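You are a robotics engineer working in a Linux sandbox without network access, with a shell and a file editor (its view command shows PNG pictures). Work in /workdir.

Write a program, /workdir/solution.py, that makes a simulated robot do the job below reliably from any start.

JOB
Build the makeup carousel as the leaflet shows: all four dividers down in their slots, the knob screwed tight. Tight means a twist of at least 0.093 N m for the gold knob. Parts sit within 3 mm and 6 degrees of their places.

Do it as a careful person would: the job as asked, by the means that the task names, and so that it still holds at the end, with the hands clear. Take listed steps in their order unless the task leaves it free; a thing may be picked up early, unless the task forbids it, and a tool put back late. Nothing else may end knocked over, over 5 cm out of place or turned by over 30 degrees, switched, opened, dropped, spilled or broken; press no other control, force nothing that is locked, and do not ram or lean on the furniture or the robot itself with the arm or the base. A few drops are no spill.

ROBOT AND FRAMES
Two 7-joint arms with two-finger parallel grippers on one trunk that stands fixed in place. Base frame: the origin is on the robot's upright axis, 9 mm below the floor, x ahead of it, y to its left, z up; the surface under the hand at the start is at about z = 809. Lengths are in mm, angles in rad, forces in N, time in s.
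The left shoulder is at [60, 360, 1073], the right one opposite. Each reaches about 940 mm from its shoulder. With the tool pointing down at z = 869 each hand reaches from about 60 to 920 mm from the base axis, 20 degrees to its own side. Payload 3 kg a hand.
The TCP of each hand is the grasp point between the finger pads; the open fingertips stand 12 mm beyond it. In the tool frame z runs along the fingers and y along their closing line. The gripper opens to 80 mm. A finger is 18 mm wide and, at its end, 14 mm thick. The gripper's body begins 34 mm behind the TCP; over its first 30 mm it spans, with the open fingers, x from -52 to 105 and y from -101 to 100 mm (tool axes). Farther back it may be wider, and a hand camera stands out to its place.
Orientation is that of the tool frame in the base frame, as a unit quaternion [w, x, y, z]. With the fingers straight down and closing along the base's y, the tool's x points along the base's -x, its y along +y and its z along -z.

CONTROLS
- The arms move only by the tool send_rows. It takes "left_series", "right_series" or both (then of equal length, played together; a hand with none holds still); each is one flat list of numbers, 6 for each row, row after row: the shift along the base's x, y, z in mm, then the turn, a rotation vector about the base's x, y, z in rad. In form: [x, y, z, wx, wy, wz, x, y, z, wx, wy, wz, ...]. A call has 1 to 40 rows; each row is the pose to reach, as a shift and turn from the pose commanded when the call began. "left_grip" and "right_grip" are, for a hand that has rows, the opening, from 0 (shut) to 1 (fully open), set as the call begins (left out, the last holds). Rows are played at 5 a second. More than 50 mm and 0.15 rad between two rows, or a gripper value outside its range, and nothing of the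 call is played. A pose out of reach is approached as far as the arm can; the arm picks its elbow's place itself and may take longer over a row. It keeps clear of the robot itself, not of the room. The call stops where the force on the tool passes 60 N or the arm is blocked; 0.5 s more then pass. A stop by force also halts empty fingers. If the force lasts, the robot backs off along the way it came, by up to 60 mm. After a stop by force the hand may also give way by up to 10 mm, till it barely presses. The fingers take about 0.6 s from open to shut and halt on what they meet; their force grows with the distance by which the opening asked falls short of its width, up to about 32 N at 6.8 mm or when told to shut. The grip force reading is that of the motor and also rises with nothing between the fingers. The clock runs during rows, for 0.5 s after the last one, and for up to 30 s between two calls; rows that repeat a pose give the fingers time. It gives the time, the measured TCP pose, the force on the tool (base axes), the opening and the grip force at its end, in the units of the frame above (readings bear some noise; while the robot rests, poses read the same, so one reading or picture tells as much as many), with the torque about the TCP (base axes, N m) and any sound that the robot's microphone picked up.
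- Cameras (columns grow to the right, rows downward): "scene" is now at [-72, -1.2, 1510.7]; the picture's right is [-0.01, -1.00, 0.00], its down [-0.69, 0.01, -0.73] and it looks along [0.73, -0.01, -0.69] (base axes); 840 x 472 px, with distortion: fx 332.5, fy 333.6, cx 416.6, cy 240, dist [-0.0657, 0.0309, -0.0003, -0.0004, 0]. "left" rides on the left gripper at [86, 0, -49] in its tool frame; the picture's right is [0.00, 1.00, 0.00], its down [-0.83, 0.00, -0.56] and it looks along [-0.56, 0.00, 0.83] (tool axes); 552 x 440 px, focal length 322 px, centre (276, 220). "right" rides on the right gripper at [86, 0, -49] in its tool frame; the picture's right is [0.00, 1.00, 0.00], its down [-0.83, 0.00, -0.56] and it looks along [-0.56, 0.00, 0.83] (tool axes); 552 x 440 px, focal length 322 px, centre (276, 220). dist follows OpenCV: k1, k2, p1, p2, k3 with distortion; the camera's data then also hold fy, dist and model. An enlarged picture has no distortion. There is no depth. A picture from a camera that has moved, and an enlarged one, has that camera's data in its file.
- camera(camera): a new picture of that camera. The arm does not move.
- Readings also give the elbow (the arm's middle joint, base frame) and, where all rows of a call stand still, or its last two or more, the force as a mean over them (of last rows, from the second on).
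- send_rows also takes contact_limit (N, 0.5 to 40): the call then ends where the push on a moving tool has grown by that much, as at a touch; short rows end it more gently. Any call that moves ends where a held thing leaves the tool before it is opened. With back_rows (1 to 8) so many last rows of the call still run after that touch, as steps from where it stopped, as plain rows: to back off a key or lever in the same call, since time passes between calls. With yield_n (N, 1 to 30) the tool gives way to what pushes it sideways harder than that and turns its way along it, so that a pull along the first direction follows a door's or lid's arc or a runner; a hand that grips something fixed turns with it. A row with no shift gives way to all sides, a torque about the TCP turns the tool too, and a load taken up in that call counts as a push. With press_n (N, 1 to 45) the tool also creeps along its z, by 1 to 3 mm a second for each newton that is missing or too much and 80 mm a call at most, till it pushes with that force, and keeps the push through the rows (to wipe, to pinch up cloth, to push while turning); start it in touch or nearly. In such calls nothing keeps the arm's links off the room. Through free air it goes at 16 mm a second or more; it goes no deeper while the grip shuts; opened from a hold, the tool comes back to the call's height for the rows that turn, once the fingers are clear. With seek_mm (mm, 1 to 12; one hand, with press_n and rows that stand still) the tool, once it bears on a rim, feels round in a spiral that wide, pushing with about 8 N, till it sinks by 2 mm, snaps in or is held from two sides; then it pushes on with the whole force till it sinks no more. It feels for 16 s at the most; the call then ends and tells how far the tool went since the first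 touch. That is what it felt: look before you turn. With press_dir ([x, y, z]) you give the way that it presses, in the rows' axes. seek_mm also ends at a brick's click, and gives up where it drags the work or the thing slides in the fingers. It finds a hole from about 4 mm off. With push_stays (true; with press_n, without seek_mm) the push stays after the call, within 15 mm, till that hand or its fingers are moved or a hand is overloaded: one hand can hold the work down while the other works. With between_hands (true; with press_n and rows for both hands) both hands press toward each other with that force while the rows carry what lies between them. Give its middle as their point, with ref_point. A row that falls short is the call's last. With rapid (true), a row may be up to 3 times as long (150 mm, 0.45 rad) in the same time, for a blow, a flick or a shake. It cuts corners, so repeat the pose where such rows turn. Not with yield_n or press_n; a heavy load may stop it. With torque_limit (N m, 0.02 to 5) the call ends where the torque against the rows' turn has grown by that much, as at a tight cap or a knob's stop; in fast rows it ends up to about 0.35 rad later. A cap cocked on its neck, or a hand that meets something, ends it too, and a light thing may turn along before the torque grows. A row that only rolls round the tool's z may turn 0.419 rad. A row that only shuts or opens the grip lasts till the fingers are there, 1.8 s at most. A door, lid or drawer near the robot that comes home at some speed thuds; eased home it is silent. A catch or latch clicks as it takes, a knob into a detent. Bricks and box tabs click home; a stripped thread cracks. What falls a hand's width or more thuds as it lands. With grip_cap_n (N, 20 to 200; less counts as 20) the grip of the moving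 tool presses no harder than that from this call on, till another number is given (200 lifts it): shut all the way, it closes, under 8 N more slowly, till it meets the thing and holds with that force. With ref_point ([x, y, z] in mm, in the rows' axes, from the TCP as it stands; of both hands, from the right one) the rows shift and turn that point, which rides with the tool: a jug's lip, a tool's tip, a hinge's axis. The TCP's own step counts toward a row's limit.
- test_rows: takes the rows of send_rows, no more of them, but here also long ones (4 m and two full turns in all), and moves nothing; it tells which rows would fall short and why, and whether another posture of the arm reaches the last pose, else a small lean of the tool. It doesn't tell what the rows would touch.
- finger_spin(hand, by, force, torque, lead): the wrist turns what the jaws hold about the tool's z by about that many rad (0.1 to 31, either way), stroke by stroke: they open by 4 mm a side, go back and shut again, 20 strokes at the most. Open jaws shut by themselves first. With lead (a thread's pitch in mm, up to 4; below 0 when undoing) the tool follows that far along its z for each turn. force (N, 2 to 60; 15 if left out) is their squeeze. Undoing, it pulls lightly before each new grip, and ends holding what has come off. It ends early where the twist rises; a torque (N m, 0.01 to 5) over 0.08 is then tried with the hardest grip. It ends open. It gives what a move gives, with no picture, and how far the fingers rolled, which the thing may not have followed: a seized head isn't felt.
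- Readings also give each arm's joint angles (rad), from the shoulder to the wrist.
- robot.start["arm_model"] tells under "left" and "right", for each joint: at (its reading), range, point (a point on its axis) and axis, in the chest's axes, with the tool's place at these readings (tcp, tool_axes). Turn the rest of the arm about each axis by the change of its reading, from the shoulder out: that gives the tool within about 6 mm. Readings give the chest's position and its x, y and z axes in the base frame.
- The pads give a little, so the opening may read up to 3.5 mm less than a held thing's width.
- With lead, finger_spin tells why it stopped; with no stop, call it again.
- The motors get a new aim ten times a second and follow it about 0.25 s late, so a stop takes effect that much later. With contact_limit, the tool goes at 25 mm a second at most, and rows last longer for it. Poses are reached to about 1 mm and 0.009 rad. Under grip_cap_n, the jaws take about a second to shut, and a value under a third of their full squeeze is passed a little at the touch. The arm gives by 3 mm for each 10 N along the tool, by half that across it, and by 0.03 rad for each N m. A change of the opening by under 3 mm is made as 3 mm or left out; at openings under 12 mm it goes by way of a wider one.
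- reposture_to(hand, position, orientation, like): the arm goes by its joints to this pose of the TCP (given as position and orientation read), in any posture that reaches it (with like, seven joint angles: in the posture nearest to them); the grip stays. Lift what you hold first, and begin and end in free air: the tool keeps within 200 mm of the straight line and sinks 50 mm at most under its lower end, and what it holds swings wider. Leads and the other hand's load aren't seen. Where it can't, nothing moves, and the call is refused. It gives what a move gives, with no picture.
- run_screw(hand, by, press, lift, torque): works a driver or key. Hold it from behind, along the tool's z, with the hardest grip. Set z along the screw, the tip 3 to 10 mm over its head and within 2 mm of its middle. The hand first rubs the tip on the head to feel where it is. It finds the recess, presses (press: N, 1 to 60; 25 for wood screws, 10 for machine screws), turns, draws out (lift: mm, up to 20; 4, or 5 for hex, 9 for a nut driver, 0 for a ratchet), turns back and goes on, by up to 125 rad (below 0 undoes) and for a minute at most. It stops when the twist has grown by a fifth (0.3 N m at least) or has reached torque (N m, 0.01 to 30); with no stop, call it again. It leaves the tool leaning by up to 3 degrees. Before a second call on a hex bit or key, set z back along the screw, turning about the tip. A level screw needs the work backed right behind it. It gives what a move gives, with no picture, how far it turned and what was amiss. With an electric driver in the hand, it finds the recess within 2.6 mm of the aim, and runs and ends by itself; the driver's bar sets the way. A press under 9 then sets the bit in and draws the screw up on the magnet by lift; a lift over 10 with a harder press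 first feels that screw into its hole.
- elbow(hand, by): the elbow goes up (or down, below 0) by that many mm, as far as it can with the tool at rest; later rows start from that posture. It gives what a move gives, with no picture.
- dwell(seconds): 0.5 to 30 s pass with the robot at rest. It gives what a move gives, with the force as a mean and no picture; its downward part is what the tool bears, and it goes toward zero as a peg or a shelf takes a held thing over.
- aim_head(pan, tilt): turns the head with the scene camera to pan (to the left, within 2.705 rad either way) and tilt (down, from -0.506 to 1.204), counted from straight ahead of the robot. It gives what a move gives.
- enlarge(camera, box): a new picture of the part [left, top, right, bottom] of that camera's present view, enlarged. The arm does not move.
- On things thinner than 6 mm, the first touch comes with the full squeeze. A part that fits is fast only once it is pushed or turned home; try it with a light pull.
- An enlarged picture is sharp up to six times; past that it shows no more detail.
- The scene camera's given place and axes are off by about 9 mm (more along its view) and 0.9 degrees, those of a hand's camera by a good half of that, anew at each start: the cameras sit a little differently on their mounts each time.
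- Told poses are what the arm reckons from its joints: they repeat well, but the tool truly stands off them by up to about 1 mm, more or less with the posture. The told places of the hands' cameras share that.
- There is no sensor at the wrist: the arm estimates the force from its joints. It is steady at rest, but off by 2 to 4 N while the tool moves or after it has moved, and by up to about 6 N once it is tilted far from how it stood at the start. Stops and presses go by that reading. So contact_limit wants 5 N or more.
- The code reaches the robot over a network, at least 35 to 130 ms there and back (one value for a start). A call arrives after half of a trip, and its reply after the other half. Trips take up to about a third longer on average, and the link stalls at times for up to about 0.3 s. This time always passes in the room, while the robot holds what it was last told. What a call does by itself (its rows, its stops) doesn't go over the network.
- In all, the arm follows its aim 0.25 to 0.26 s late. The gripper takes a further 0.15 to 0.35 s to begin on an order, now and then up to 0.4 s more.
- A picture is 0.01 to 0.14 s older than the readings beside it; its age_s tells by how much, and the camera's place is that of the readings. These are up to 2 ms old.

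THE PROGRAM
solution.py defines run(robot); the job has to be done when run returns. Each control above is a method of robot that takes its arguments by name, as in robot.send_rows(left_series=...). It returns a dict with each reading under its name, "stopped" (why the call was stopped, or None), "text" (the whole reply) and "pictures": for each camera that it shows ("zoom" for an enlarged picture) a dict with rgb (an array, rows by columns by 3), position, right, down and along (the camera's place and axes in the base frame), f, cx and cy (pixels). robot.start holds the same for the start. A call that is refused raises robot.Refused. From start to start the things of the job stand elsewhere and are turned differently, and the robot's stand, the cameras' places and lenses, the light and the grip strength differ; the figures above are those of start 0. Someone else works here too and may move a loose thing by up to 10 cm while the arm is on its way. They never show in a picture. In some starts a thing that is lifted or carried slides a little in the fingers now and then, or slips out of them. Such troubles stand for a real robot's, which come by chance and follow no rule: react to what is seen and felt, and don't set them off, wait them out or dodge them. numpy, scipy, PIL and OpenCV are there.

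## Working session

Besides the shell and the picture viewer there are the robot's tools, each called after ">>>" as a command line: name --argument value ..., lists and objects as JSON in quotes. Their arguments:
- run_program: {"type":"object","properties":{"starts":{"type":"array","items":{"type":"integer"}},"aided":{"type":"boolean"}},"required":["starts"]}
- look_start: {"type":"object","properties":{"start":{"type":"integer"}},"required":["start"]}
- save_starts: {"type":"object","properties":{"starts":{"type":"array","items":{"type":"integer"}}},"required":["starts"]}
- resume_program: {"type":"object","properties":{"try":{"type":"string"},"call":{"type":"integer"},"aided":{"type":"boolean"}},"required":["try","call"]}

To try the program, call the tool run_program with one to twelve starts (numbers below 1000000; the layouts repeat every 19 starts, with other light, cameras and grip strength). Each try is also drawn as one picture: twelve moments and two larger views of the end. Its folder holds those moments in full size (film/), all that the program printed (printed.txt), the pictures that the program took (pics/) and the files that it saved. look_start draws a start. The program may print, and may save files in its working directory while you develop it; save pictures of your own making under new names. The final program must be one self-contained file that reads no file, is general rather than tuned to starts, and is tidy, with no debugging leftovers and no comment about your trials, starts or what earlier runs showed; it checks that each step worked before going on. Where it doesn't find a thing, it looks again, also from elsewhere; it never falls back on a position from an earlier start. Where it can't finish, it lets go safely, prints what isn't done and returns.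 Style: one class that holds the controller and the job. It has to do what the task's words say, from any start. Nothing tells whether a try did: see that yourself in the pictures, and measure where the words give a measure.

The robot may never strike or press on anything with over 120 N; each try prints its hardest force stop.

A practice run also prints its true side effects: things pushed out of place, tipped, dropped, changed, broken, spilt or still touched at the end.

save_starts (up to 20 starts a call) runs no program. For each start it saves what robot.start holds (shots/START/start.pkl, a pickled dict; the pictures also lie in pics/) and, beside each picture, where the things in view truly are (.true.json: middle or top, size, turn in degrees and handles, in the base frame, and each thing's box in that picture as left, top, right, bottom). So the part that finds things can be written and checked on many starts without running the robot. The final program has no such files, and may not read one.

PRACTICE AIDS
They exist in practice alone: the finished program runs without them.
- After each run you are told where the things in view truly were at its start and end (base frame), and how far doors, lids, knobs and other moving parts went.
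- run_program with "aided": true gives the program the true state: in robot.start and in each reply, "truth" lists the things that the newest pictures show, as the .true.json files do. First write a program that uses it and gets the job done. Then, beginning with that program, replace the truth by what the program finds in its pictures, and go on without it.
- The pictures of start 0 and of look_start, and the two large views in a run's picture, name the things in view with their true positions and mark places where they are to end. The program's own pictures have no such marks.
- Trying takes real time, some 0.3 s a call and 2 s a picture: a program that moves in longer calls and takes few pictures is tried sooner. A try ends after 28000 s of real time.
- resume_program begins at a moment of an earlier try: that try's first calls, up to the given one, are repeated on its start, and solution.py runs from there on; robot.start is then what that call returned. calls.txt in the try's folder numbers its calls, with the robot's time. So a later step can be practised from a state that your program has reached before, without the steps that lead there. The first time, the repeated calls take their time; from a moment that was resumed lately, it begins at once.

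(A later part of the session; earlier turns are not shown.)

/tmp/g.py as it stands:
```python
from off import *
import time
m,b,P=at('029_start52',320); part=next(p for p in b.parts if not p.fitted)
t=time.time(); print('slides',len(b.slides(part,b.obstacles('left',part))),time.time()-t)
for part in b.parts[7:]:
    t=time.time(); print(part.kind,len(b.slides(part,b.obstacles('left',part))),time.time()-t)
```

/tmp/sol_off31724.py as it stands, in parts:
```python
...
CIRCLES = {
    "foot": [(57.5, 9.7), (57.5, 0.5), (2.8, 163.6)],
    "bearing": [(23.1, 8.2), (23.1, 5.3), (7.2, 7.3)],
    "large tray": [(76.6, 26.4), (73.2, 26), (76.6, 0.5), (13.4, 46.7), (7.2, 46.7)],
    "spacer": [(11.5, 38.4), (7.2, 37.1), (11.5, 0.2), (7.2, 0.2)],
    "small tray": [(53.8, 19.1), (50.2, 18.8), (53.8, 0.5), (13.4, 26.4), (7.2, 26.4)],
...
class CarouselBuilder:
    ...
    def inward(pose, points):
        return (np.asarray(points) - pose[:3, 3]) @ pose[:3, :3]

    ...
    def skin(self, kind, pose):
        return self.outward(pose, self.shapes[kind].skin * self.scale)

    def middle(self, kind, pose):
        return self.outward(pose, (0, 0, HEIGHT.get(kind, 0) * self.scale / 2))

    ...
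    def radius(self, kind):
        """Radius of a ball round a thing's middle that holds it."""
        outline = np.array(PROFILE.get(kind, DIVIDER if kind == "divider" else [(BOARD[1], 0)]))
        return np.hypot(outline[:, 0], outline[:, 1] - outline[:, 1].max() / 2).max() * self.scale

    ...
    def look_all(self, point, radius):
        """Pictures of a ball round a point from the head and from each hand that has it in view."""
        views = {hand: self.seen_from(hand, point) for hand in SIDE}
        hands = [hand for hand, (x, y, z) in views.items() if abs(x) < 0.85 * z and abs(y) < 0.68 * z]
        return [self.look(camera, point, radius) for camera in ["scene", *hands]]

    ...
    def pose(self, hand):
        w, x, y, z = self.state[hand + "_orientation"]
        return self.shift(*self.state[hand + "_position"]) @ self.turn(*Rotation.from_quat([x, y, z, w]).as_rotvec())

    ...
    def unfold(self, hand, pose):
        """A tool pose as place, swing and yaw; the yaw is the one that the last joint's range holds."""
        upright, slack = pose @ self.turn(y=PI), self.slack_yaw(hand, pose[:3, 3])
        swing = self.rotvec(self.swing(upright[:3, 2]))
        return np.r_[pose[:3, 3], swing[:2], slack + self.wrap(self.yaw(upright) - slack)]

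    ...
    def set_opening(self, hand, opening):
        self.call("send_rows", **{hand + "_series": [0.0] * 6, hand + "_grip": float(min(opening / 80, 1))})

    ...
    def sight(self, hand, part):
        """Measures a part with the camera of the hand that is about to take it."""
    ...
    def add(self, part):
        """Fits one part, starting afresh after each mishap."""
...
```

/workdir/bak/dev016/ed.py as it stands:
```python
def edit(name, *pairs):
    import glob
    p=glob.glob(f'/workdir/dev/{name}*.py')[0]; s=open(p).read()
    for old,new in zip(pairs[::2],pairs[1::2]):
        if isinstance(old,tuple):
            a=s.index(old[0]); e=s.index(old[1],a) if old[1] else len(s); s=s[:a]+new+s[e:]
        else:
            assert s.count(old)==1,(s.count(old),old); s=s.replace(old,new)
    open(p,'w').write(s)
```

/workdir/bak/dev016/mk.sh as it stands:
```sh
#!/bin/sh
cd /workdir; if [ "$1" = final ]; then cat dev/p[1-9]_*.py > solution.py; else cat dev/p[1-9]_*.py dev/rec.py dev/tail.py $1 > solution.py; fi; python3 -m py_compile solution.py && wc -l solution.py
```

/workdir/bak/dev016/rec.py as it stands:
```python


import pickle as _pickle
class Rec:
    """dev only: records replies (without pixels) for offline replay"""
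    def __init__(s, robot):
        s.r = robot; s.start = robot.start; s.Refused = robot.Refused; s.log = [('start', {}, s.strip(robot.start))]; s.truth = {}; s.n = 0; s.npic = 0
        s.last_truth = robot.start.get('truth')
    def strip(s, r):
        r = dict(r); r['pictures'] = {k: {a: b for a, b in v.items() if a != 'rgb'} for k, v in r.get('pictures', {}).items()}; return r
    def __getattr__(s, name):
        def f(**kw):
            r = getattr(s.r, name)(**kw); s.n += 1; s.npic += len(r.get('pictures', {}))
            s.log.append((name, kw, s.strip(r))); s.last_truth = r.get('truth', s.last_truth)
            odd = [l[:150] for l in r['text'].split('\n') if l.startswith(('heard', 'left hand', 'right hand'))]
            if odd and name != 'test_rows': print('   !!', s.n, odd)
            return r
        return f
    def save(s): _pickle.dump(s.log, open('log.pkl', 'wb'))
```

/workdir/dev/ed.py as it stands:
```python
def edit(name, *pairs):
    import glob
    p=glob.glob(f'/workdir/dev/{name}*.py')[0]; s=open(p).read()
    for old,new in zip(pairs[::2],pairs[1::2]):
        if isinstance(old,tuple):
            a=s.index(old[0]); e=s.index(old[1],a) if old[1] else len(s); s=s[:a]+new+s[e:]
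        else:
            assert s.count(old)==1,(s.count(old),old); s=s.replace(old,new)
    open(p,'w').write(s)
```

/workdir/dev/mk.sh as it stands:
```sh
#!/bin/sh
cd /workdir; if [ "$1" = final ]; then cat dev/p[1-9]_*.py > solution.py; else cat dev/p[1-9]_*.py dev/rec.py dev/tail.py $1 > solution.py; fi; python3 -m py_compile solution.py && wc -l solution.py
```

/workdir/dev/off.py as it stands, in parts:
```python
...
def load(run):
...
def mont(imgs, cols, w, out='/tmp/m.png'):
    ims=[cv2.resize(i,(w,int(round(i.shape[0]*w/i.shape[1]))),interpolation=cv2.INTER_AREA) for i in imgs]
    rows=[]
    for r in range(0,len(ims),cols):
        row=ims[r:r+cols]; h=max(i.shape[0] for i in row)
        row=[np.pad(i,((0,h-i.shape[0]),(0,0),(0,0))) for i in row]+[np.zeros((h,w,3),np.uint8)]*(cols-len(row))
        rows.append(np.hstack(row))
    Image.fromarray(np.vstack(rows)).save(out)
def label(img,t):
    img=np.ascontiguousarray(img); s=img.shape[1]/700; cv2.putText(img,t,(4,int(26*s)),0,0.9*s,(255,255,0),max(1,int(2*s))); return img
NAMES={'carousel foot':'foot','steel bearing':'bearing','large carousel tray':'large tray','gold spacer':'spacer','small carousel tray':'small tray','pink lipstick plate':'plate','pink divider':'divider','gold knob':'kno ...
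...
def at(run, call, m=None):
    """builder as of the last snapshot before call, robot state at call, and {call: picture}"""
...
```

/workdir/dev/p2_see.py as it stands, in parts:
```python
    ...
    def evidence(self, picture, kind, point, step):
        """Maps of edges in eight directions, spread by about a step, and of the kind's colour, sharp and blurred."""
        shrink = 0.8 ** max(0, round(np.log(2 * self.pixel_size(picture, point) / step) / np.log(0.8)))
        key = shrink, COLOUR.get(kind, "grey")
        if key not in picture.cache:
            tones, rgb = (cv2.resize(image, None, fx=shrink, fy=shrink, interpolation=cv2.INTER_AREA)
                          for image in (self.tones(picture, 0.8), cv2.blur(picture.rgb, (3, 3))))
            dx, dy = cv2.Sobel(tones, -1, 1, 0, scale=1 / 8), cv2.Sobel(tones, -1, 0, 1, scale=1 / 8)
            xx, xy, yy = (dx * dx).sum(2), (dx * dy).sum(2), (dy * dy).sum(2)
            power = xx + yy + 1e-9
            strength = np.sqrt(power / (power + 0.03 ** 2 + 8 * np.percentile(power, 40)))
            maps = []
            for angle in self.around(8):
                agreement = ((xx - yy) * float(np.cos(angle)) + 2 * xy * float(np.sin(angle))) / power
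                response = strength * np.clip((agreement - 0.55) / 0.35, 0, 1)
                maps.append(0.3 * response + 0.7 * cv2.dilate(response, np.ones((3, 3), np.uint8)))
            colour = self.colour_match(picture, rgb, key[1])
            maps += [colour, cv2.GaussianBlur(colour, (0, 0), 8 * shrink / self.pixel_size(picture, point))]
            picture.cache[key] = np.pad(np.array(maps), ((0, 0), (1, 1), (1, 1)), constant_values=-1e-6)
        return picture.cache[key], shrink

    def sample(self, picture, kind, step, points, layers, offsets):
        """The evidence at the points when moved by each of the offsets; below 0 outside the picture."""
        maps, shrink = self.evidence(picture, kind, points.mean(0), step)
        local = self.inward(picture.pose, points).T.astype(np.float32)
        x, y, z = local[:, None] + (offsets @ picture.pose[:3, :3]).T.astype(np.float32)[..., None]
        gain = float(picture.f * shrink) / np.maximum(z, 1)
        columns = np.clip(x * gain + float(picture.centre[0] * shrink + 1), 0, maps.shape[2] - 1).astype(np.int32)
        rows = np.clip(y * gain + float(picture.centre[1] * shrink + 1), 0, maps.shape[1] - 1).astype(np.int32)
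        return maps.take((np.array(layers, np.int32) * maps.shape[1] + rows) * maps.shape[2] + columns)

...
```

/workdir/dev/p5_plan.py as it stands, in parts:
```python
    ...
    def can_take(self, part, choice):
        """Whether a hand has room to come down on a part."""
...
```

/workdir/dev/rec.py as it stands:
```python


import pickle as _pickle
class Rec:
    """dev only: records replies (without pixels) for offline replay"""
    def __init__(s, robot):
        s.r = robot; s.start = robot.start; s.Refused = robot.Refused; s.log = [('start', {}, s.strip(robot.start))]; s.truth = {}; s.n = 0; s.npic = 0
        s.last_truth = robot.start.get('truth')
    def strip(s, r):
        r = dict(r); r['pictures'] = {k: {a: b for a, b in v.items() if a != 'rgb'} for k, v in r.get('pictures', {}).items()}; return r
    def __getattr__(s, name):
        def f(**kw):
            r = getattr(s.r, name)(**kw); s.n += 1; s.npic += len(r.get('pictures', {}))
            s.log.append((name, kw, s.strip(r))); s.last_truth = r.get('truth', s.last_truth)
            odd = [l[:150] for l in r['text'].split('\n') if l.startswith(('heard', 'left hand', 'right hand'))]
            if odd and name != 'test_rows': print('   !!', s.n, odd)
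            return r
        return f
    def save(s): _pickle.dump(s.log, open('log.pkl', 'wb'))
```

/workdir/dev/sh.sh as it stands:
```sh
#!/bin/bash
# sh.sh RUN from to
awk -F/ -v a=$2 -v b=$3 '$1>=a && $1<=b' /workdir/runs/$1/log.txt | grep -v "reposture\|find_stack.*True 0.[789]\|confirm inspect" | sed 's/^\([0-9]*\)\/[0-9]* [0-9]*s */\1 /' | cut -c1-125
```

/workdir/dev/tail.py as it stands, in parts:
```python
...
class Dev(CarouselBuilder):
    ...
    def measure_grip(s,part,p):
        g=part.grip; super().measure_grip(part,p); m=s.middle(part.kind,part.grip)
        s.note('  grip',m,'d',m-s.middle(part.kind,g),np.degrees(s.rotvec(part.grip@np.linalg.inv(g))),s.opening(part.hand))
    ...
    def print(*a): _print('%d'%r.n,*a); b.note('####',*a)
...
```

```bash
cd /workdir/dev; cat > /tmp/e.py <<'E'
from ed import edit
edit('p5','''self.skin(part.kind, part.pose), self.middle(part.kind, part.pose)
        standing''','''self.skin(part.kind, part.pose)[::3], self.middle(part.kind, part.pose)
        x, y, z = self.inward(self.tray.pose, skin[skin[:, 2].argmin()]) / self.scale
        if self.tray.fitted and np.hypot(x, y) < TRAY_RIM[0] and 0 < z < TRAY_RIM[1] - 3:
            return []
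        standing''','''n / 20)[0].min() > least for n in range(3, 21))]''','''n / 8)[0].min() > least for n in range(1, 9))]''')
edit('p1','''SLOT_RADIUS = 43.3
''','''SLOT_RADIUS, TRAY_RIM = 43.3, CIRCLES["large tray"][0]
''')
E
./py /tmp/e.py; ./py /tmp/g.py;  UNTIL=1 ./py res.py 029_start52 320
```

```text
slides 0 0.0015075206756591797
spacer 43 0.11687755584716797
small tray 26 0.4091763496398926
plate 37 0.1340465545654297
knob 47 0.14214110374450684
1789 solution.py
resume 029_start52 at call 320
```

>>> resume_program --try "029_start52" --call 320 --aided true

```text
start 52: the program ran to its end; ended at 1058 s after 130 calls; force stops 0; side effects: none; picture: runs/030_start52/film.png
truly, at the start (base frame, mm): carousel foot middle [662.0, 33.0, 887.0], turned 96.0 degrees; steel bearing middle [651.0, -92.0, 809.0], turned -86.0 degrees; large carousel tray middle [685.0, 207.0, 829.0], turned -74.0 degrees; gold spacer middle [633.0, -173.0, 824.0], turned 80.0 degrees; small carousel tray middle [741.0, -191.0, 819.0], turned 16.0 degrees; pink lipstick plate middle [775.0, -337.0, 813.0], turned -74.0 degrees; pink divider middle [609.0, 360.0, 827.0], turned -86.0 degrees; pink divider middle [655.0, 363.0, 827.0], turned -86.0 degrees; pink divider middle [700.0, 367.0, 827.0], turned -86.0 degrees; pink divider middle [746.0, 370.0, 827.0], turned -86.0 degrees; gold knob middle [646.0, -334.0, 820.0], turned -137.0 degrees; carousel work board middle [690.0, 30.0, 807.0], turned -86.0 degrees; spare toothbrush head middle [840.0, 293.0, 835.0], turned -86.0 degrees; dabber dish middle [889.0, -260.0, 888.0], slid to -0.0 (shut 0.0, open 4.0)
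truly, at the end (base frame, mm): carousel foot middle [653.0, 33.0, 887.0], turned 103.0 degrees; large carousel tray middle [653.0, 33.0, 851.0], turned 91.0 degrees; gold spacer middle [633.0, -173.0, 824.0], turned 80.0 degrees; small carousel tray middle [741.0, -191.0, 819.0], turned 16.0 degrees; pink lipstick plate middle [775.0, -337.0, 813.0], turned -74.0 degrees; pink divider middle [653.0, -9.0, 853.0], turned 90.0 degrees; pink divider middle [695.0, 34.0, 853.0], turned -179.0 degrees; pink divider middle [611.0, 33.0, 853.0], turned -179.0 degrees; pink divider middle [746.0, 370.0, 827.0], turned -86.0 degrees; gold knob middle [646.0, -334.0, 820.0], turned -137.0 degrees
truly, parts that move: dabber dish slides from 0 (shut) to 4 (open) mm: -0 at the start, -0 to -0 on the way, -0 at the end; nail care drawer slides from 0 (shut) to 425 (open) mm: 0 at the start, 0 to 0 on the way, 0 at the end; makeup drawer slides from 0 (shut) to 425 (open) mm: 0 at the start, 0 to 0 on the way, 0 at the end
23 divider: it does not sit well in the fingers
54 divider: it does not sit well in the fingers
130 Stopped: practice ends. Not done: divider, spacer, small tray, plate, knob.
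[] cpu 56 pics 46 MB 466
```

```bash
cd /workdir; cut -c1-170 runs/030_start52/log.txt | head -40; cd dev; cat > /tmp/g.py <<'E'
from off import *
ims=[]
for call in (23,54):
    m,b,P=at('030_start52',call)
    ims+=[label(P[k].rgb.copy(),f'{k} {P[k].camera}') for k in sorted(P)[-3:]]
mont(ims,3,560)
E
./py /tmp/g.py
```

```text
18/13 12s gauge 99.85 [662.35, 33.01, 805.98] err [0.3, 0.0, 0.7] tilt 0/0
31/18 54s gauge 99.69 [662.16, 33.33, 805.86] err [0.2, 0.3, 0.4] tilt 0/0
34/21 54s   confirm find_stack foot True 0.8 3 err [0.6, -0.2, 0.4] tilt 0/0
37/24 54s   confirm take_stock divider True 0.63 3 err [3.3, 2.1, 0.9] tilt 180/0
37/24 54s   confirm take_stock divider True 0.57 3 err [1.3, 1.3, 0.9] tilt 0/0
37/24 54s   confirm take_stock divider True 0.63 3 err [1.8, 0.6, 0.9] tilt 0/0
38/24 54s choose bearing right final True cost 0.06 open 62.06 [654.89, -91.91, 821.42, -0.59, -0.41, 2.17] cpu 0.77
42/25 67s   confirm sight bearing True 0.97 1 err [0.7, -0.3, 0.4] tilt 0/0
42/25 67s #### bearing: there is less room round it than it seemed
49/28 78s   confirm find_stack foot False 0.43 3 
55/34 78s   confirm find_stack foot True 0.79 3 err [0.3, -0.6, 0.4] tilt 0/0
55/34 78s   confirm inspect bearing False 0.24 3 
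55/34 78s inspect bearing False [-17.46, -135.83, -12.68]
58/37 78s   confirm take_stock bearing True 0.62 3 err [1.7, -1.0, 1.1] tilt 0/0
58/37 78s   confirm take_stock divider True 0.61 3 err [1.2, 1.4, 0.9] tilt 0/0
58/37 78s   confirm take_stock divider True 0.65 3 err [1.8, 0.6, 0.9] tilt 0/0
59/37 78s choose bearing right final True cost 0.08 open 62.06 [649.67, -91.36, 821.3, -0.31, -0.65, 2.69] cpu 2.34
63/38 103s   confirm sight bearing True 0.93 1 err [0.7, 0.1, 0.3] tilt 0/0
65/38 108s   feel short 0.58 [-0.4, 1.0, 0.5] 
69/40 112s   confirm find_stack foot True 0.74 2 err [0.9, -1.5, 0.4] tilt 0/0
74/43 118s   confirm find_stack foot True 0.85 3 err [0.1, -0.1, 0.4] tilt 0/0
74/43 118s   confirm measure_grip bearing True 0.83 3 err [0.4, -0.5, 0.4] tilt 1/0
74/43 118s   grip [-6.08, 0.16, 9.55] d [-0.17, -0.29, -0.13] [0.12, 0.73, 0.07] 44.5
76/43 131s   feel short 0.57 [-1.0, 1.9, -0.3] 
84/46 143s   confirm find_stack foot True 0.77 3 err [1.1, -0.9, 0.4] tilt 0/0
84/46 143s   confirm inspect bearing True 0.86 3 err [0.5, -1.0, 0.7] tilt 0/0
84/46 143s inspect bearing True [0.37, -0.13, 0.87]
87/49 143s   confirm find_stack foot True 0.77 3 err [1.1, -1.0, 0.4] tilt 0/0
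90/52 143s   confirm take_stock divider True 0.62 3 err [1.5, 1.5, 0.9] tilt 0/0
90/52 143s   confirm take_stock divider True 0.65 3 err [1.9, 0.7, 0.9] tilt 0/0
91/52 143s choose large tray left final True cost 0.04 open 42.72 [683.89, 205.47, 859.64, 0.54, -0.47, -2.28] cpu 3.4
95/53 166s   confirm sight large tray True 0.94 1 err [0.3, 0.1, 0.4] tilt 0/0
95/53 166s #### large tray: there is less room round it than it seemed
102/56 181s   confirm find_stack large tray False 0.18 3 
102/56 181s   confirm find_stack foot True 0.77 3 err [1.0, -1.1, 0.4] tilt 0/0
102/56 181s   confirm inspect large tray False 0.28 3 
102/56 181s inspect large tray False [37.19, 160.94, -21.39]
105/59 181s   confirm take_stock divider True 0.63 3 err [2.3, 2.0, 0.9] tilt 180/0
105/59 181s   confirm take_stock divider True 0.66 3 err [1.9, 0.6, 0.9] tilt 0/0
106/59 181s choose large tray left final True cost 0.4 open 42.72 [687.75, 206.41, 859.11, 0.42, -0.23, -2.07] cpu 6.31
```

View /tmp/m.png

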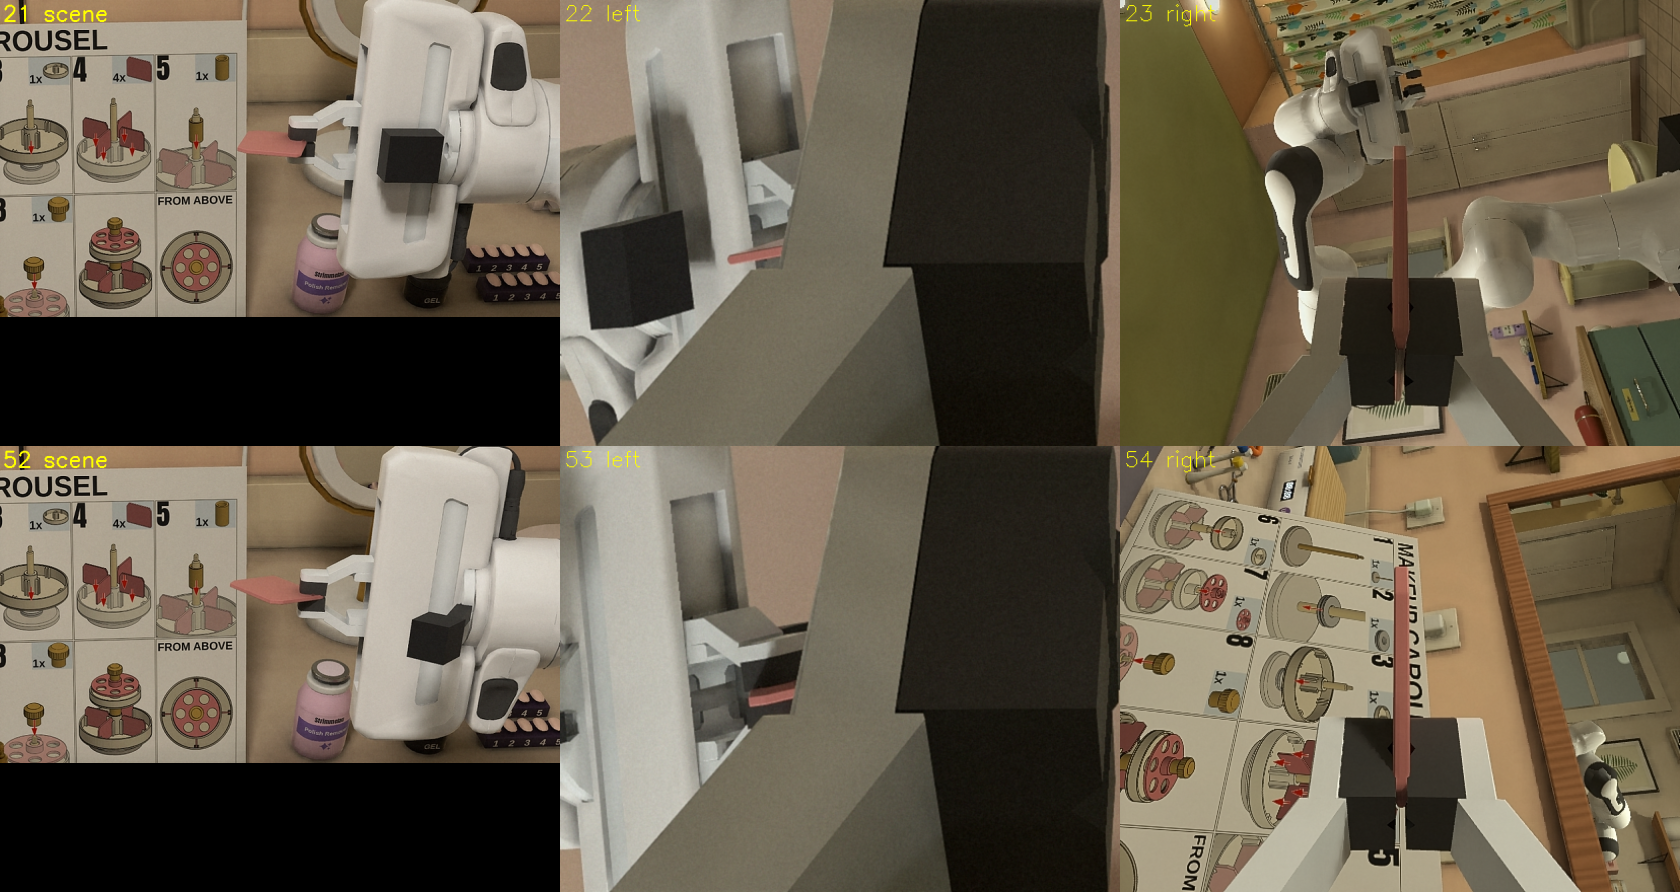

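```bash
cd /workdir/dev; grep -n "measure_grip divider False\|sight divider\|choose div" ../runs/030_start52/log.txt | tail -12 | cut -c1-160; cat > /tmp/e.py <<'E'
from ed import edit
edit('p6','''        self.set_opening(hand, taker.opening)
        self.measure_grip(part, self.look_all(self.middle(part.kind, part.pose), self.radius(part.kind) + 14))
''','''        with contextlib.suppress(RuntimeError):  # the close look that follows decides
            self.measure_grip(part, self.look_all(self.middle(part.kind, part.pose), self.radius(part.kind) + 14))
        self.set_opening(hand, taker.opening)
''','''        self.sight(hand, part)
        if not self.can_take(part, choice):''','''        self.sight(hand, part)
        choice.margin /= 2
        if not self.can_take(part, choice):''')
E
./py /tmp/e.py; sh mk.sh
```

```text
103:266/123 660s choose divider left final False cost 0.23 open 18.6 [643.3, 203.67, 847.73, 0.0, 0.0, -0.2] cpu 5.32
104:270/124 682s   confirm sight divider True 0.95 1 err [-1.4, -0.6, -2.2] tilt 179/0
108:287/129 718s   confirm sight divider True 0.73 2 err [-1.3, -2.3, 0.5] tilt 90/90
125:7/6 801s choose divider right final False cost 1.15 open 18.6 [709.27, 19.39, 872.22, 0.14, 0.26, 2.65] cpu 4.65
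126:11/7 840s   confirm sight divider True 0.9 1 err [2.4, -0.5, 1.8] tilt 180/180
128:23/10 857s   confirm measure_grip divider False 0.5 3 
135:38/16 880s choose divider right final False cost 0.22 open 18.6 [634.98, -103.98, 849.2, 0.26, -0.46, 0.53] cpu 4.85
136:42/17 898s   confirm sight divider True 0.86 1 err [-0.2, 0.1, 0.9] tilt 179/180
138:54/20 915s   confirm measure_grip divider False 0.34 3 
145:70/26 937s choose divider right final False cost 0.33 open 18.6 [649.49, -93.42, 851.42, -0.0, 0.0, 0.53] cpu 4.6
146:74/27 956s   confirm sight divider True 0.93 1 err [0.2, 0.5, 0.2] tilt 179/180
151:92/32 989s   confirm sight divider True 0.67 2 err [15.8, -1.7, -0.4] tilt 90/90
1774 solution.py
```

>>> run_program --starts '[45,52]' --aided true

```text
start 45: the program ran to its end; ended at 1276 s after 581 calls; force stops 0; side effects: none; picture: runs/031_start45/film.png
truly, at the start (base frame, mm): carousel foot middle [735.0, -119.0, 885.0], turned -107.0 degrees; steel bearing middle [643.0, -263.0, 809.0], turned -157.0 degrees; large carousel tray middle [697.0, 84.0, 828.0], turned 10.0 degrees; gold spacer middle [700.0, -552.0, 816.0], turned -90.0 degrees; small carousel tray middle [742.0, -294.0, 818.0], turned -93.0 degrees; pink lipstick plate middle [698.0, -455.0, 812.0], turned -11.0 degrees; pink divider middle [670.0, 224.0, 826.0], turned -93.0 degrees; pink divider middle [716.0, 222.0, 826.0], turned -93.0 degrees; pink divider middle [761.0, 219.0, 826.0], turned -93.0 degrees; pink divider middle [807.0, 217.0, 826.0], turned -93.0 degrees; gold knob middle [611.0, -191.0, 819.0], turned -106.0 degrees; spare toothbrush head middle [902.0, 157.0, 835.0], turned -93.0 degrees; spare toothbrush head middle [900.0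, 127.0, 835.0], turned -93.0 degrees; tweezers middle [916.0, 232.0, 800.0], turned -13.0 degrees; pacifier middle [922.0, 341.0, 820.0], turned -93.0 degrees; carousel work board middle [709.0, -111.0, 806.0], turned -93.0 degrees
truly, at the end (base frame, mm): carousel foot middle [734.0, -121.0, 885.0], turned -112.0 degrees; large carousel tray middle [734.0, -121.0, 850.0], turned 113.0 degrees; gold spacer middle [735.0, -121.0, 893.0], turned -54.0 degrees; small carousel tray middle [735.0, -121.0, 925.0], turned -97.0 degrees; pink lipstick plate middle [734.0, -122.0, 946.0], turned -15.0 degrees; pink divider middle [751.0, -159.0, 852.0], turned 113.0 degrees; pink divider middle [772.0, -105.0, 852.0], turned -157.0 degrees; pink divider middle [718.0, -83.0, 852.0], turned 113.0 degrees; pink divider middle [695.0, -138.0, 852.0], turned 23.0 degrees; gold knob middle [734.0, -121.0, 970.0], turned -20.0 degrees
truly, parts that move: dabber dish slides from 0 (shut) to 4 (open) mm: -0 at the start, -0 to -0 on the way, -0 at the end; nail care drawer slides from 0 (shut) to 425 (open) mm: 58.6 at the start, 58.6 to 58.6 on the way, 58.6 at the end; makeup drawer slides from 0 (shut) to 425 (open) mm: 0 at the start, 0 to 0 on the way, 0 at the end
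45 bearing: the fingers did not close on it
75    !! 75 ['heard: thud']
220    !! 220 ['heard: thud']
220 divider: it slipped out of the fingers
264 divider: the right hand cannot fit it as it is held
359 divider: it slipped out of the fingers
581 The carousel is built and its knob is tight.
[] cpu 558 pics 246 MB 506

start 52: the program ran to its end; ended at 1029 s after 449 calls; force stops 0; side effects: none; picture: runs/031_start52/film.png
truly, at the start (base frame, mm): carousel foot middle [662.0, 33.0, 887.0], turned 96.0 degrees; steel bearing middle [651.0, -92.0, 809.0], turned -86.0 degrees; large carousel tray middle [685.0, 207.0, 829.0], turned -74.0 degrees; gold spacer middle [633.0, -173.0, 824.0], turned 80.0 degrees; small carousel tray middle [741.0, -191.0, 819.0], turned 16.0 degrees; pink lipstick plate middle [775.0, -337.0, 813.0], turned -74.0 degrees; pink divider middle [609.0, 360.0, 827.0], turned -86.0 degrees; pink divider middle [655.0, 363.0, 827.0], turned -86.0 degrees; pink divider middle [700.0, 367.0, 827.0], turned -86.0 degrees; pink divider middle [746.0, 370.0, 827.0], turned -86.0 degrees; gold knob middle [646.0, -334.0, 820.0], turned -137.0 degrees; carousel work board middle [690.0, 30.0, 807.0], turned -86.0 degrees; spare toothbrush head middle [840.0, 293.0, 835.0], turned -86.0 degrees; dabber dish middle [889.0, -260.0, 888.0], slid to -0.0 (shut 0.0, open 4.0)
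truly, at the end (base frame, mm): carousel foot middle [659.0, 29.0, 887.0], turned 70.0 degrees; large carousel tray middle [659.0, 29.0, 851.0], turned 51.0 degrees; gold spacer middle [659.0, 28.0, 894.0], turned 81.0 degrees; small carousel tray middle [659.0, 28.0, 927.0], turned -8.0 degrees; pink lipstick plate middle [659.0, 28.0, 948.0], turned -97.0 degrees; pink divider middle [633.0, -4.0, 853.0], turned 50.0 degrees; pink divider middle [692.0, 2.0, 853.0], turned 141.0 degrees; pink divider middle [686.0, 62.0, 853.0], turned -129.0 degrees; pink divider middle [626.0, 56.0, 853.0], turned -39.0 degrees; gold knob middle [659.0, 29.0, 972.0], turned -152.0 degrees
truly, parts that move: dabber dish slides from 0 (shut) to 4 (open) mm: -0 at the start, -0 to -0 on the way, -0 at the end; nail care drawer slides from 0 (shut) to 425 (open) mm: 0 at the start, 0 to 0 on the way, 0 at the end; makeup drawer slides from 0 (shut) to 425 (open) mm: 0 at the start, 0 to 0 on the way, 0 at the end
449 The carousel is built and its knob is tight.
[] cpu 246 pics 188 MB 471
```

```bash
cd /workdir; sh dev/sh.sh 031_start45 205 420 | grep -v take_stock | cut -c1-150
```

```text
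206 choose divider left final True cost 0.3 open 18.6 [762.48, 233.91, 844.08, -0.3, 0.02, -1.63] cpu 1.52
211 confirm sight divider True 0.92 1 err [0.7, -0.8, 0.1] tilt 0/0
213 feel short 0.53 [-0.5, 3.6, -0.7] 
220 ####    !! 220 ['heard: thud']
220 #### divider: it slipped out of the fingers
226 inspect divider False [4.37, 150.0, 129.93]
237 confirm make_out divider False 0.64 3 
237 confirm make_out divider True 0.77 3 err [0.1, -2.1, -1.9] tilt 89/90
237 hunted cpu 116.12
238 choose divider right final True cost 0.61 open 18.6 [649.51, 42.22, 846.29, -0.12, -0.95, 3.01] cpu 22.12
242 confirm sight divider True 0.91 1 err [-0.8, -0.0, -5.0] tilt 90/90
244 feel short 0.66 [-0.8, 0.2, 0.2] 
248 confirm find_stack large tray False 0.51 2 
252 confirm find_stack large tray False 0.26 2 
258 confirm find_stack large tray False 0.45 3 
264 confirm find_stack large tray True 0.54 3 err [10.0, -9.9, -5.4] tilt 0/5
264 confirm measure_grip divider True 0.58 3 err [-3.9, 0.8, -0.6] tilt 149/48
264 grip [-17.12, 0.3, 19.45] d [-14.58, -0.03, -4.64] [170.08, 0.97, -58.07] 1.8
264 #### divider: the right hand cannot fit it as it is held
266 feel short 11.54 [1.9, 1.0, 0.6] STOP
275 confirm find_stack large tray False 0.33 3 
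281 inspect divider False [-29.85, 120.21, 26.8]
285 choose divider left final False cost 1.51 open 73.68 [703.0, 2.89, 817.29, -0.22, -0.13, -1.0] cpu 10.91
289 confirm sight divider True 0.91 1 err [0.8, -0.5, -0.5] tilt 91/90
291 feel short 1.48 [-2.1, 1.4, 3.2] 
300 confirm measure_grip divider True 0.69 3 err [0.5, -2.3, 1.6] tilt 51/51
300 grip [-11.96, 0.65, 16.45] d [-2.26, -0.06, -0.14] [0.05, -0.24, 0.05] 56.0
306 confirm sight divider True 0.72 2 err [1.3, -2.9, 2.4] tilt 51/51
310 feel short 1.31 [1.1, -2.8, 0.2] 
323 confirm measure_grip divider True 0.78 3 err [0.5, -0.4, -0.1] tilt 1/0
323 grip [-8.08, 0.11, 25.52] d [1.46, 0.43, 4.01] [-0.27, 0.39, 0.29] 2.1
327 feel short 0.26 [-0.7, 0.2, 1.7] 
328 feel short 0.64 [0.0, -1.0, -0.2] 
329 feel short 1.91 [-0.2, -0.6, 3.6] 
340 inspect divider True [0.33, 0.04, 0.02]
347 choose divider left final True cost 1.08 open 18.6 [808.16, 231.35, 844.08, -0.3, 0.02, -1.63] cpu 1.5
351 confirm sight divider True 0.9 1 err [0.1, -0.8, 0.2] tilt 0/0
353 feel short 0.84 [0.3, 1.3, 0.0] 
359 #### divider: it slipped out of the fingers
365 inspect divider False [260.95, 266.65, 63.85]
375 confirm make_out divider False 0.78 3 
375 confirm make_out divider True 0.78 3 err [0.2, -0.7, 0.1] tilt 0/0
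375 hunted cpu 128.86
376 choose divider left final True cost 1.47 open 18.6 [808.07, 231.22, 845.09, -0.29, 0.02, -1.63] cpu 23.03
380 confirm sight divider True 0.9 1 err [0.3, -0.6, 0.4] tilt 1/0
382 feel short 0.61 [0.2, 1.8, 0.5] 
392 confirm measure_grip divider True 0.77 3 err [1.2, 0.5, -0.9] tilt 1/1
392 grip [-8.98, 0.31, 22.37] d [-0.3, 0.19, -0.24] [-0.54, -0.94, 0.51] 2.4
399 feel short 1.23 [0.2, 1.7, 0.2] 
400 feel short 0.76 [2.0, 1.4, -0.7] 
401 feel short 3.18 [-0.7, 1.7, 6.1] 
409 inspect divider True [0.24, -0.3, 0.12]
416 choose spacer right final True cost 0.05 open 38.87 [692.52, -548.36, 836.25, -0.7, -0.14, 1.78] cpu 1.33
420 confirm sight spacer True 0.88 1 err [0.4, 0.1, -0.5] tilt 0/0
```

```bash
cd /workdir/dev; cat > /tmp/g.py <<'E'
from off import *
log=load('031_start45')
for i in range(236,276):
    n,k,r=log[i]; T={t['name']:t for t in r.get('truth') or []}
    f=T.get('carousel foot')
    print(i,n,k.get('camera',''),r.get('right_position',''),r.get('right_force',''),(f['centre'],f['tilt']) if f else '',(r.get('stopped') or '')[:40])
m,b,P=at('031_start45',264)
mont([label(P[k].rgb.copy(),f'{k} {P[k].camera}') for k in sorted(P) if k>=237][:12],4,450)
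E
./py /tmp/g.py | cut -c1-150
```

```text
236 send_rows  [410.3, -480.9, 1134.8] [0.6, -2.2, -0.9] ([735.0, -120.0, 885.0], 0) 
237 enlarge scene   ([735.0, -120.0, 885.0], 0) 
238 test_rows    ([735.0, -120.0, 885.0], 0) 
239 send_rows  [410.3, -480.9, 1134.8] [0.5, -2.1, -0.9] ([735.0, -120.0, 885.0], 0) 
240 send_rows  [639.9, -445.3, 1129.5] [-0.5, -0.1, -1.8] ([735.0, -120.0, 885.0], 0) 
241 send_rows  [649.1, 41.2, 906.9] [-0.3, 0.6, 0.3] ([735.0, -120.0, 885.0], 0) 
242 enlarge right   ([735.0, -120.0, 885.0], 0) 
243 send_rows  [648.6, 45.8, 870.3] [-0.1, 1.3, -0.5] ([735.0, -120.0, 885.0], 0) 
244 send_rows  [649.0, 45.9, 843.4] [-0.8, 0.2, 0.2] ([735.0, -120.0, 885.0], 0) 
245 send_rows  [649.0, 45.9, 843.5] [-0.7, 0.4, 0.2] ([735.0, -120.0, 885.0], 0) 
246 send_rows  [648.3, 45.4, 870.5] [-0.9, 0.7, -1.7] ([735.0, -120.0, 885.0], 0) 
247 enlarge scene   ([735.0, -120.0, 885.0], 0) 
248 enlarge left   ([735.0, -120.0, 885.0], 0) 
249 enlarge scene   ([735.0, -120.0, 885.0], 0) 
250 enlarge left   ([735.0, -120.0, 885.0], 0) 
251 enlarge scene   ([735.0, -120.0, 885.0], 0) 
252 enlarge left   ([735.0, -120.0, 885.0], 0) 
253 test_rows    ([735.0, -120.0, 885.0], 0) 
254 send_rows  [663.0, -30.6, 1006.0] [-0.5, -0.3, 0.0] ([735.0, -120.0, 885.0], 0) 
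255 send_rows  [676.4, -111.2, 928.0] [-3.4, 0.0, -0.1] ([742.0, -121.0, 890.0], 5) 
256 enlarge scene   ([742.0, -121.0, 890.0], 5) 
257 enlarge left   ([742.0, -121.0, 890.0], 5) 
258 camera right   ([742.0, -121.0, 890.0], 5) 
259 enlarge scene   ([742.0, -121.0, 890.0], 5) 
260 enlarge left   ([742.0, -121.0, 890.0], 5) 
261 camera right   ([742.0, -121.0, 890.0], 5) 
262 enlarge scene   ([742.0, -121.0, 890.0], 5) 
263 enlarge left   ([742.0, -121.0, 890.0], 5) 
264 camera right   ([742.0, -121.0, 890.0], 5) 
265 send_rows  [671.1, 0.1, 864.2] [0.9, -0.9, 0.3] ([736.0, -120.0, 885.0], 0) 
266 send_rows  [670.1, 0.4, 852.5] [1.9, 1.0, 0.6] ([736.0, -120.0, 885.0], 0) stopped in row 8 (right hand): the force
267 send_rows  [670.2, 0.3, 852.5] [1.9, 1.1, 0.6] ([736.0, -120.0, 885.0], 0) 
268 send_rows  [670.2, 0.3, 852.7] [1.8, 0.9, 1.0] ([736.0, -120.0, 885.0], 0) 
269 send_rows  [670.2, 0.1, 882.5] [-0.7, -1.0, 0.1] ([736.0, -120.0, 885.0], 0) 
270 send_rows  [409.3, -480.8, 1134.7] [1.7, -0.9, 1.9] ([736.0, -120.0, 885.0], 0) 
271 send_rows  [409.3, -480.8, 1134.7] [1.6, -1.0, 2.0] ([736.0, -120.0, 885.0], 0) 
272 reposture_to  [409.5, -481.2, 1135.2] [1.5, -0.7, -0.2] ([736.0, -120.0, 885.0], 0) 
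273 enlarge scene   ([736.0, -120.0, 885.0], 0) 
274 enlarge left   ([736.0, -120.0, 885.0], 0) 
275 enlarge right   ([736.0, -120.0, 885.0], 0) 
```

View /tmp/m.png

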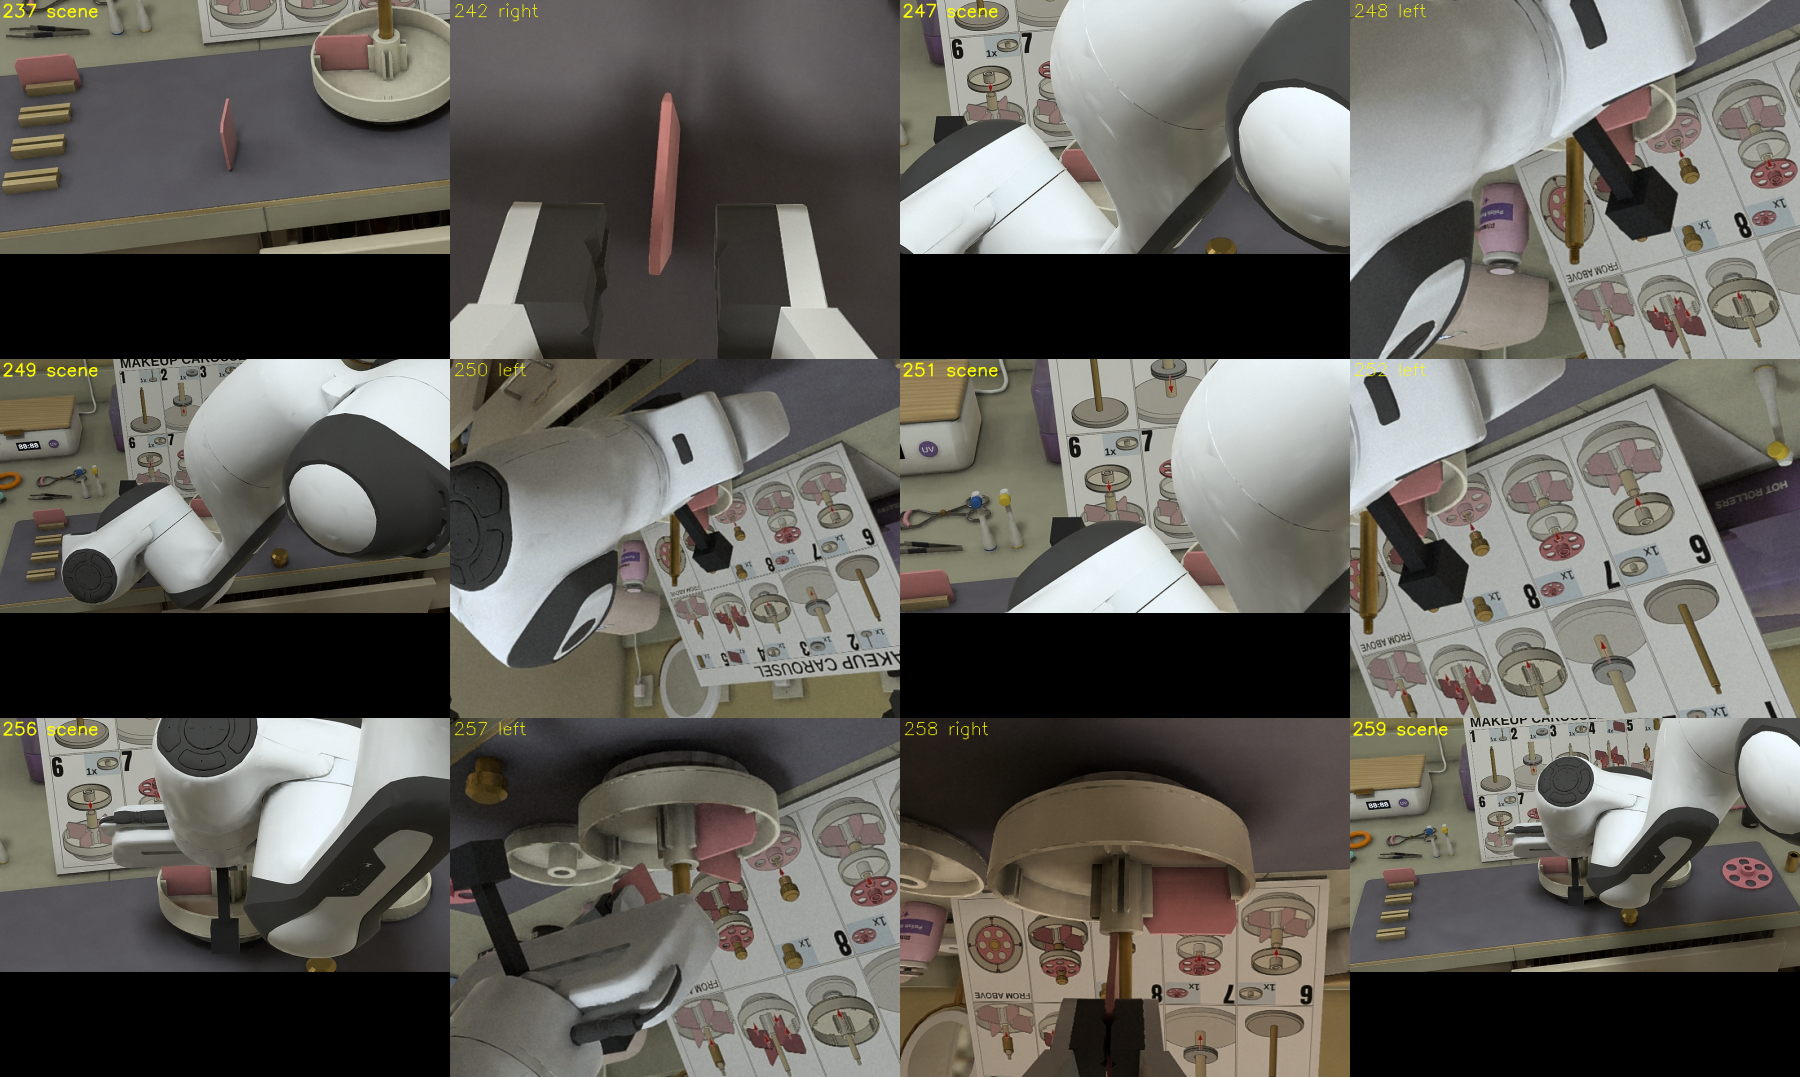

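```bash
cd /workdir/dev; cat > /tmp/g.py <<'E'
from off import *
np.set_printoptions(precision=2,suppress=True,linewidth=170)
log=load('031_start45'); m,b,P=at('031_start45',238)
for i in (243,244,245,246,254,255):
    n,k,r=log[i]; b.state.update(r); p=b.pose('right')
    t=min([t for t in r['truth'] if 'divider' in t['name']],key=lambda t:np.linalg.norm(p[:3,3]-t['centre']))
    print(i,b.unfold('right',p),b.inward(p,t['centre']),t['tilt'],t['yaw'],t['size'],r['right_opening'],len(k['right_series'])//6)
print(np.reshape(log[255][1]['right_series'],(-1,6)))
print(b.tray.pose[:3,3],b.foot.pose[:3,3])
E
./py /tmp/g.py | cut -c1-170
```

```text
243 [648.6   45.8  870.3   -0.18  -0.95   2.96] [-19.59  -0.08  37.39] 90 -65.0 [57.0, 3.0, 44.0] 18.5 6
244 [649.    45.9  843.4   -0.19  -0.96   2.95] [ 2.19  0.17 21.9 ] 90 -65.0 [57.0, 3.0, 44.0] 18.5 8
245 [649.    45.9  843.5   -0.19  -0.96   2.95] [ 2.1   0.17 21.95] 90 77.0 [57.0, 3.0, 44.0] 2.8 1
246 [648.3   45.4  870.5   -0.19  -0.95   2.95] [ 2.02 -0.38 21.62] 90 16.0 [57.0, 3.0, 44.0] 2.8 5
254 [ 663.    -30.6  1006.     -0.15   -0.78    1.44] [-16.1   -0.24  24.97] 46 -99.0 [57.0, 3.0, 44.0] 1.8 20
255 [ 676.4  -111.2   928.     -0.1    -0.59   -0.17] [-19.79  -0.09  20.72] 48 170.0 [57.0, 3.0, 44.0] 1.8 20
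[[  0.67  -5.44  -0.5    0.08   0.    -0.08]
 [  1.77 -11.25  -0.5    0.16   0.    -0.16]
 [  2.87 -17.07  -0.5    0.24   0.    -0.25]
 [  3.97 -22.89  -0.5    0.33  -0.    -0.33]
 [  5.07 -28.7   -0.5    0.4   -0.    -0.42]
 [  6.16 -34.52  -0.5    0.48  -0.    -0.5 ]
 [  7.26 -40.34  -0.5    0.56  -0.01  -0.59]
 [  8.36 -46.15  -0.5    0.63  -0.01  -0.68]
 [  9.46 -51.97  -0.5    0.71  -0.01  -0.77]
 [ 10.56 -57.79  -0.5    0.78  -0.01  -0.86]
 [ 11.65 -63.6   -0.5    0.85  -0.02  -0.96]
 [ 12.75 -69.42  -0.5    0.92  -0.02  -1.05]
 [ 13.85 -75.24  -0.5    0.99  -0.03  -1.14]
 [ 14.95 -81.05  -0.5    1.05  -0.03  -1.24]
 [ 14.95 -81.05  -0.5    1.05  -0.03  -1.24]
 [ 14.95 -81.05 -19.72   1.05  -0.03  -1.24]
 [ 14.95 -81.05 -38.94   1.05  -0.03  -1.24]
 [ 14.95 -81.05 -58.16   1.05  -0.03  -1.24]
 [ 14.95 -81.05 -77.38   1.05  -0.03  -1.24]
 [ 14.95 -81.05 -77.38   1.05  -0.03  -1.24]]
[ 735.87 -121.25  825.03] [ 735.34 -121.28  803.77]
```

```bash
cd /workdir/dev; cat > /tmp/e.py <<'E'
from ed import edit
edit('p2','''np.pad(np.array(maps), ((0, 0), (1, 1), (1, 1)), constant_values=-1e-6)''',
'''np.array([np.pad(np.int8(127.5 * layer), 1, constant_values=-1) for layer in maps])''',
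'''        return maps.take((np.array(layers, np.int32) * maps.shape[1] + rows) * maps.shape[2] + columns)''',
'''        places = (np.array(layers, np.int32) * maps.shape[1] + rows) * maps.shape[2] + columns
        return maps.take(places) / np.float32(127)''')
E
./py /tmp/e.py; ./py mem.py . 031_start45 250
```

```text
imports 92
built 115
17 search fingers peak 196 now 137
17 matched_rays  peak 233 now 173
18 fit large tray peak 247 now 201
18 fit foot peak 265 now 223
18 fit board peak 290 now 239
bearing: the fingers did not close on it
divider: the left hand did not get there: out of reach
divider: the left hand did not get there: out of reach
end (137, 'enlarge', 'send_rows') 264 290 cpu 68.272710459
```

```bash
cd /workdir/dev; cat > /tmp/g.py <<'E'
from off import *
seen=set()
for d in sorted(glob.glob('/workdir/runs/0[123]*')):
    if not os.path.exists(d+'/log.pkl'): continue
    log=pickle.load(open(d+'/log.pkl','rb')); last={}; st=dict(log[0][2])
    if len(log)<60 or log[1][0]!='camera': continue
    for i,(n,k,r) in enumerate(log):
        prev=dict(st); st.update(r)
        for t in r.get('truth') or []:
            nm=NAMES.get(t['name'])
            if not nm or nm=='divider': continue
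            c=np.array(t['centre'])
            if nm in last and last[nm] is not None:
                dd=c-last[nm]
                if abs(dd[2])>9: last[nm]=None; continue
                key=(d.split('_')[1],nm)
                if np.hypot(*dd[:2])>9 and key not in seen: seen.add(key); print(d[14:],i,nm,last[nm][:2],dd[:2])
            if last.get(nm,0) is not None: last[nm]=c
E
./py /tmp/g.py
```

```text
023_start13 41 bearing [ 555. -162.] [ 23. -62.]
024_start37 21 foot [ 619. -110.] [ 31. -51.]
029_start39 56 bearing [ 650. -140.] [44. 45.]
029_start42 74 large tray [637. 114.] [-37.  40.]
029_start51 43 foot [606. -41.] [ 1. 11.]
029_start52 327 foot [658.  46.] [-35.  26.]
031_start45 43 bearing [ 643. -263.] [27. 64.]
```

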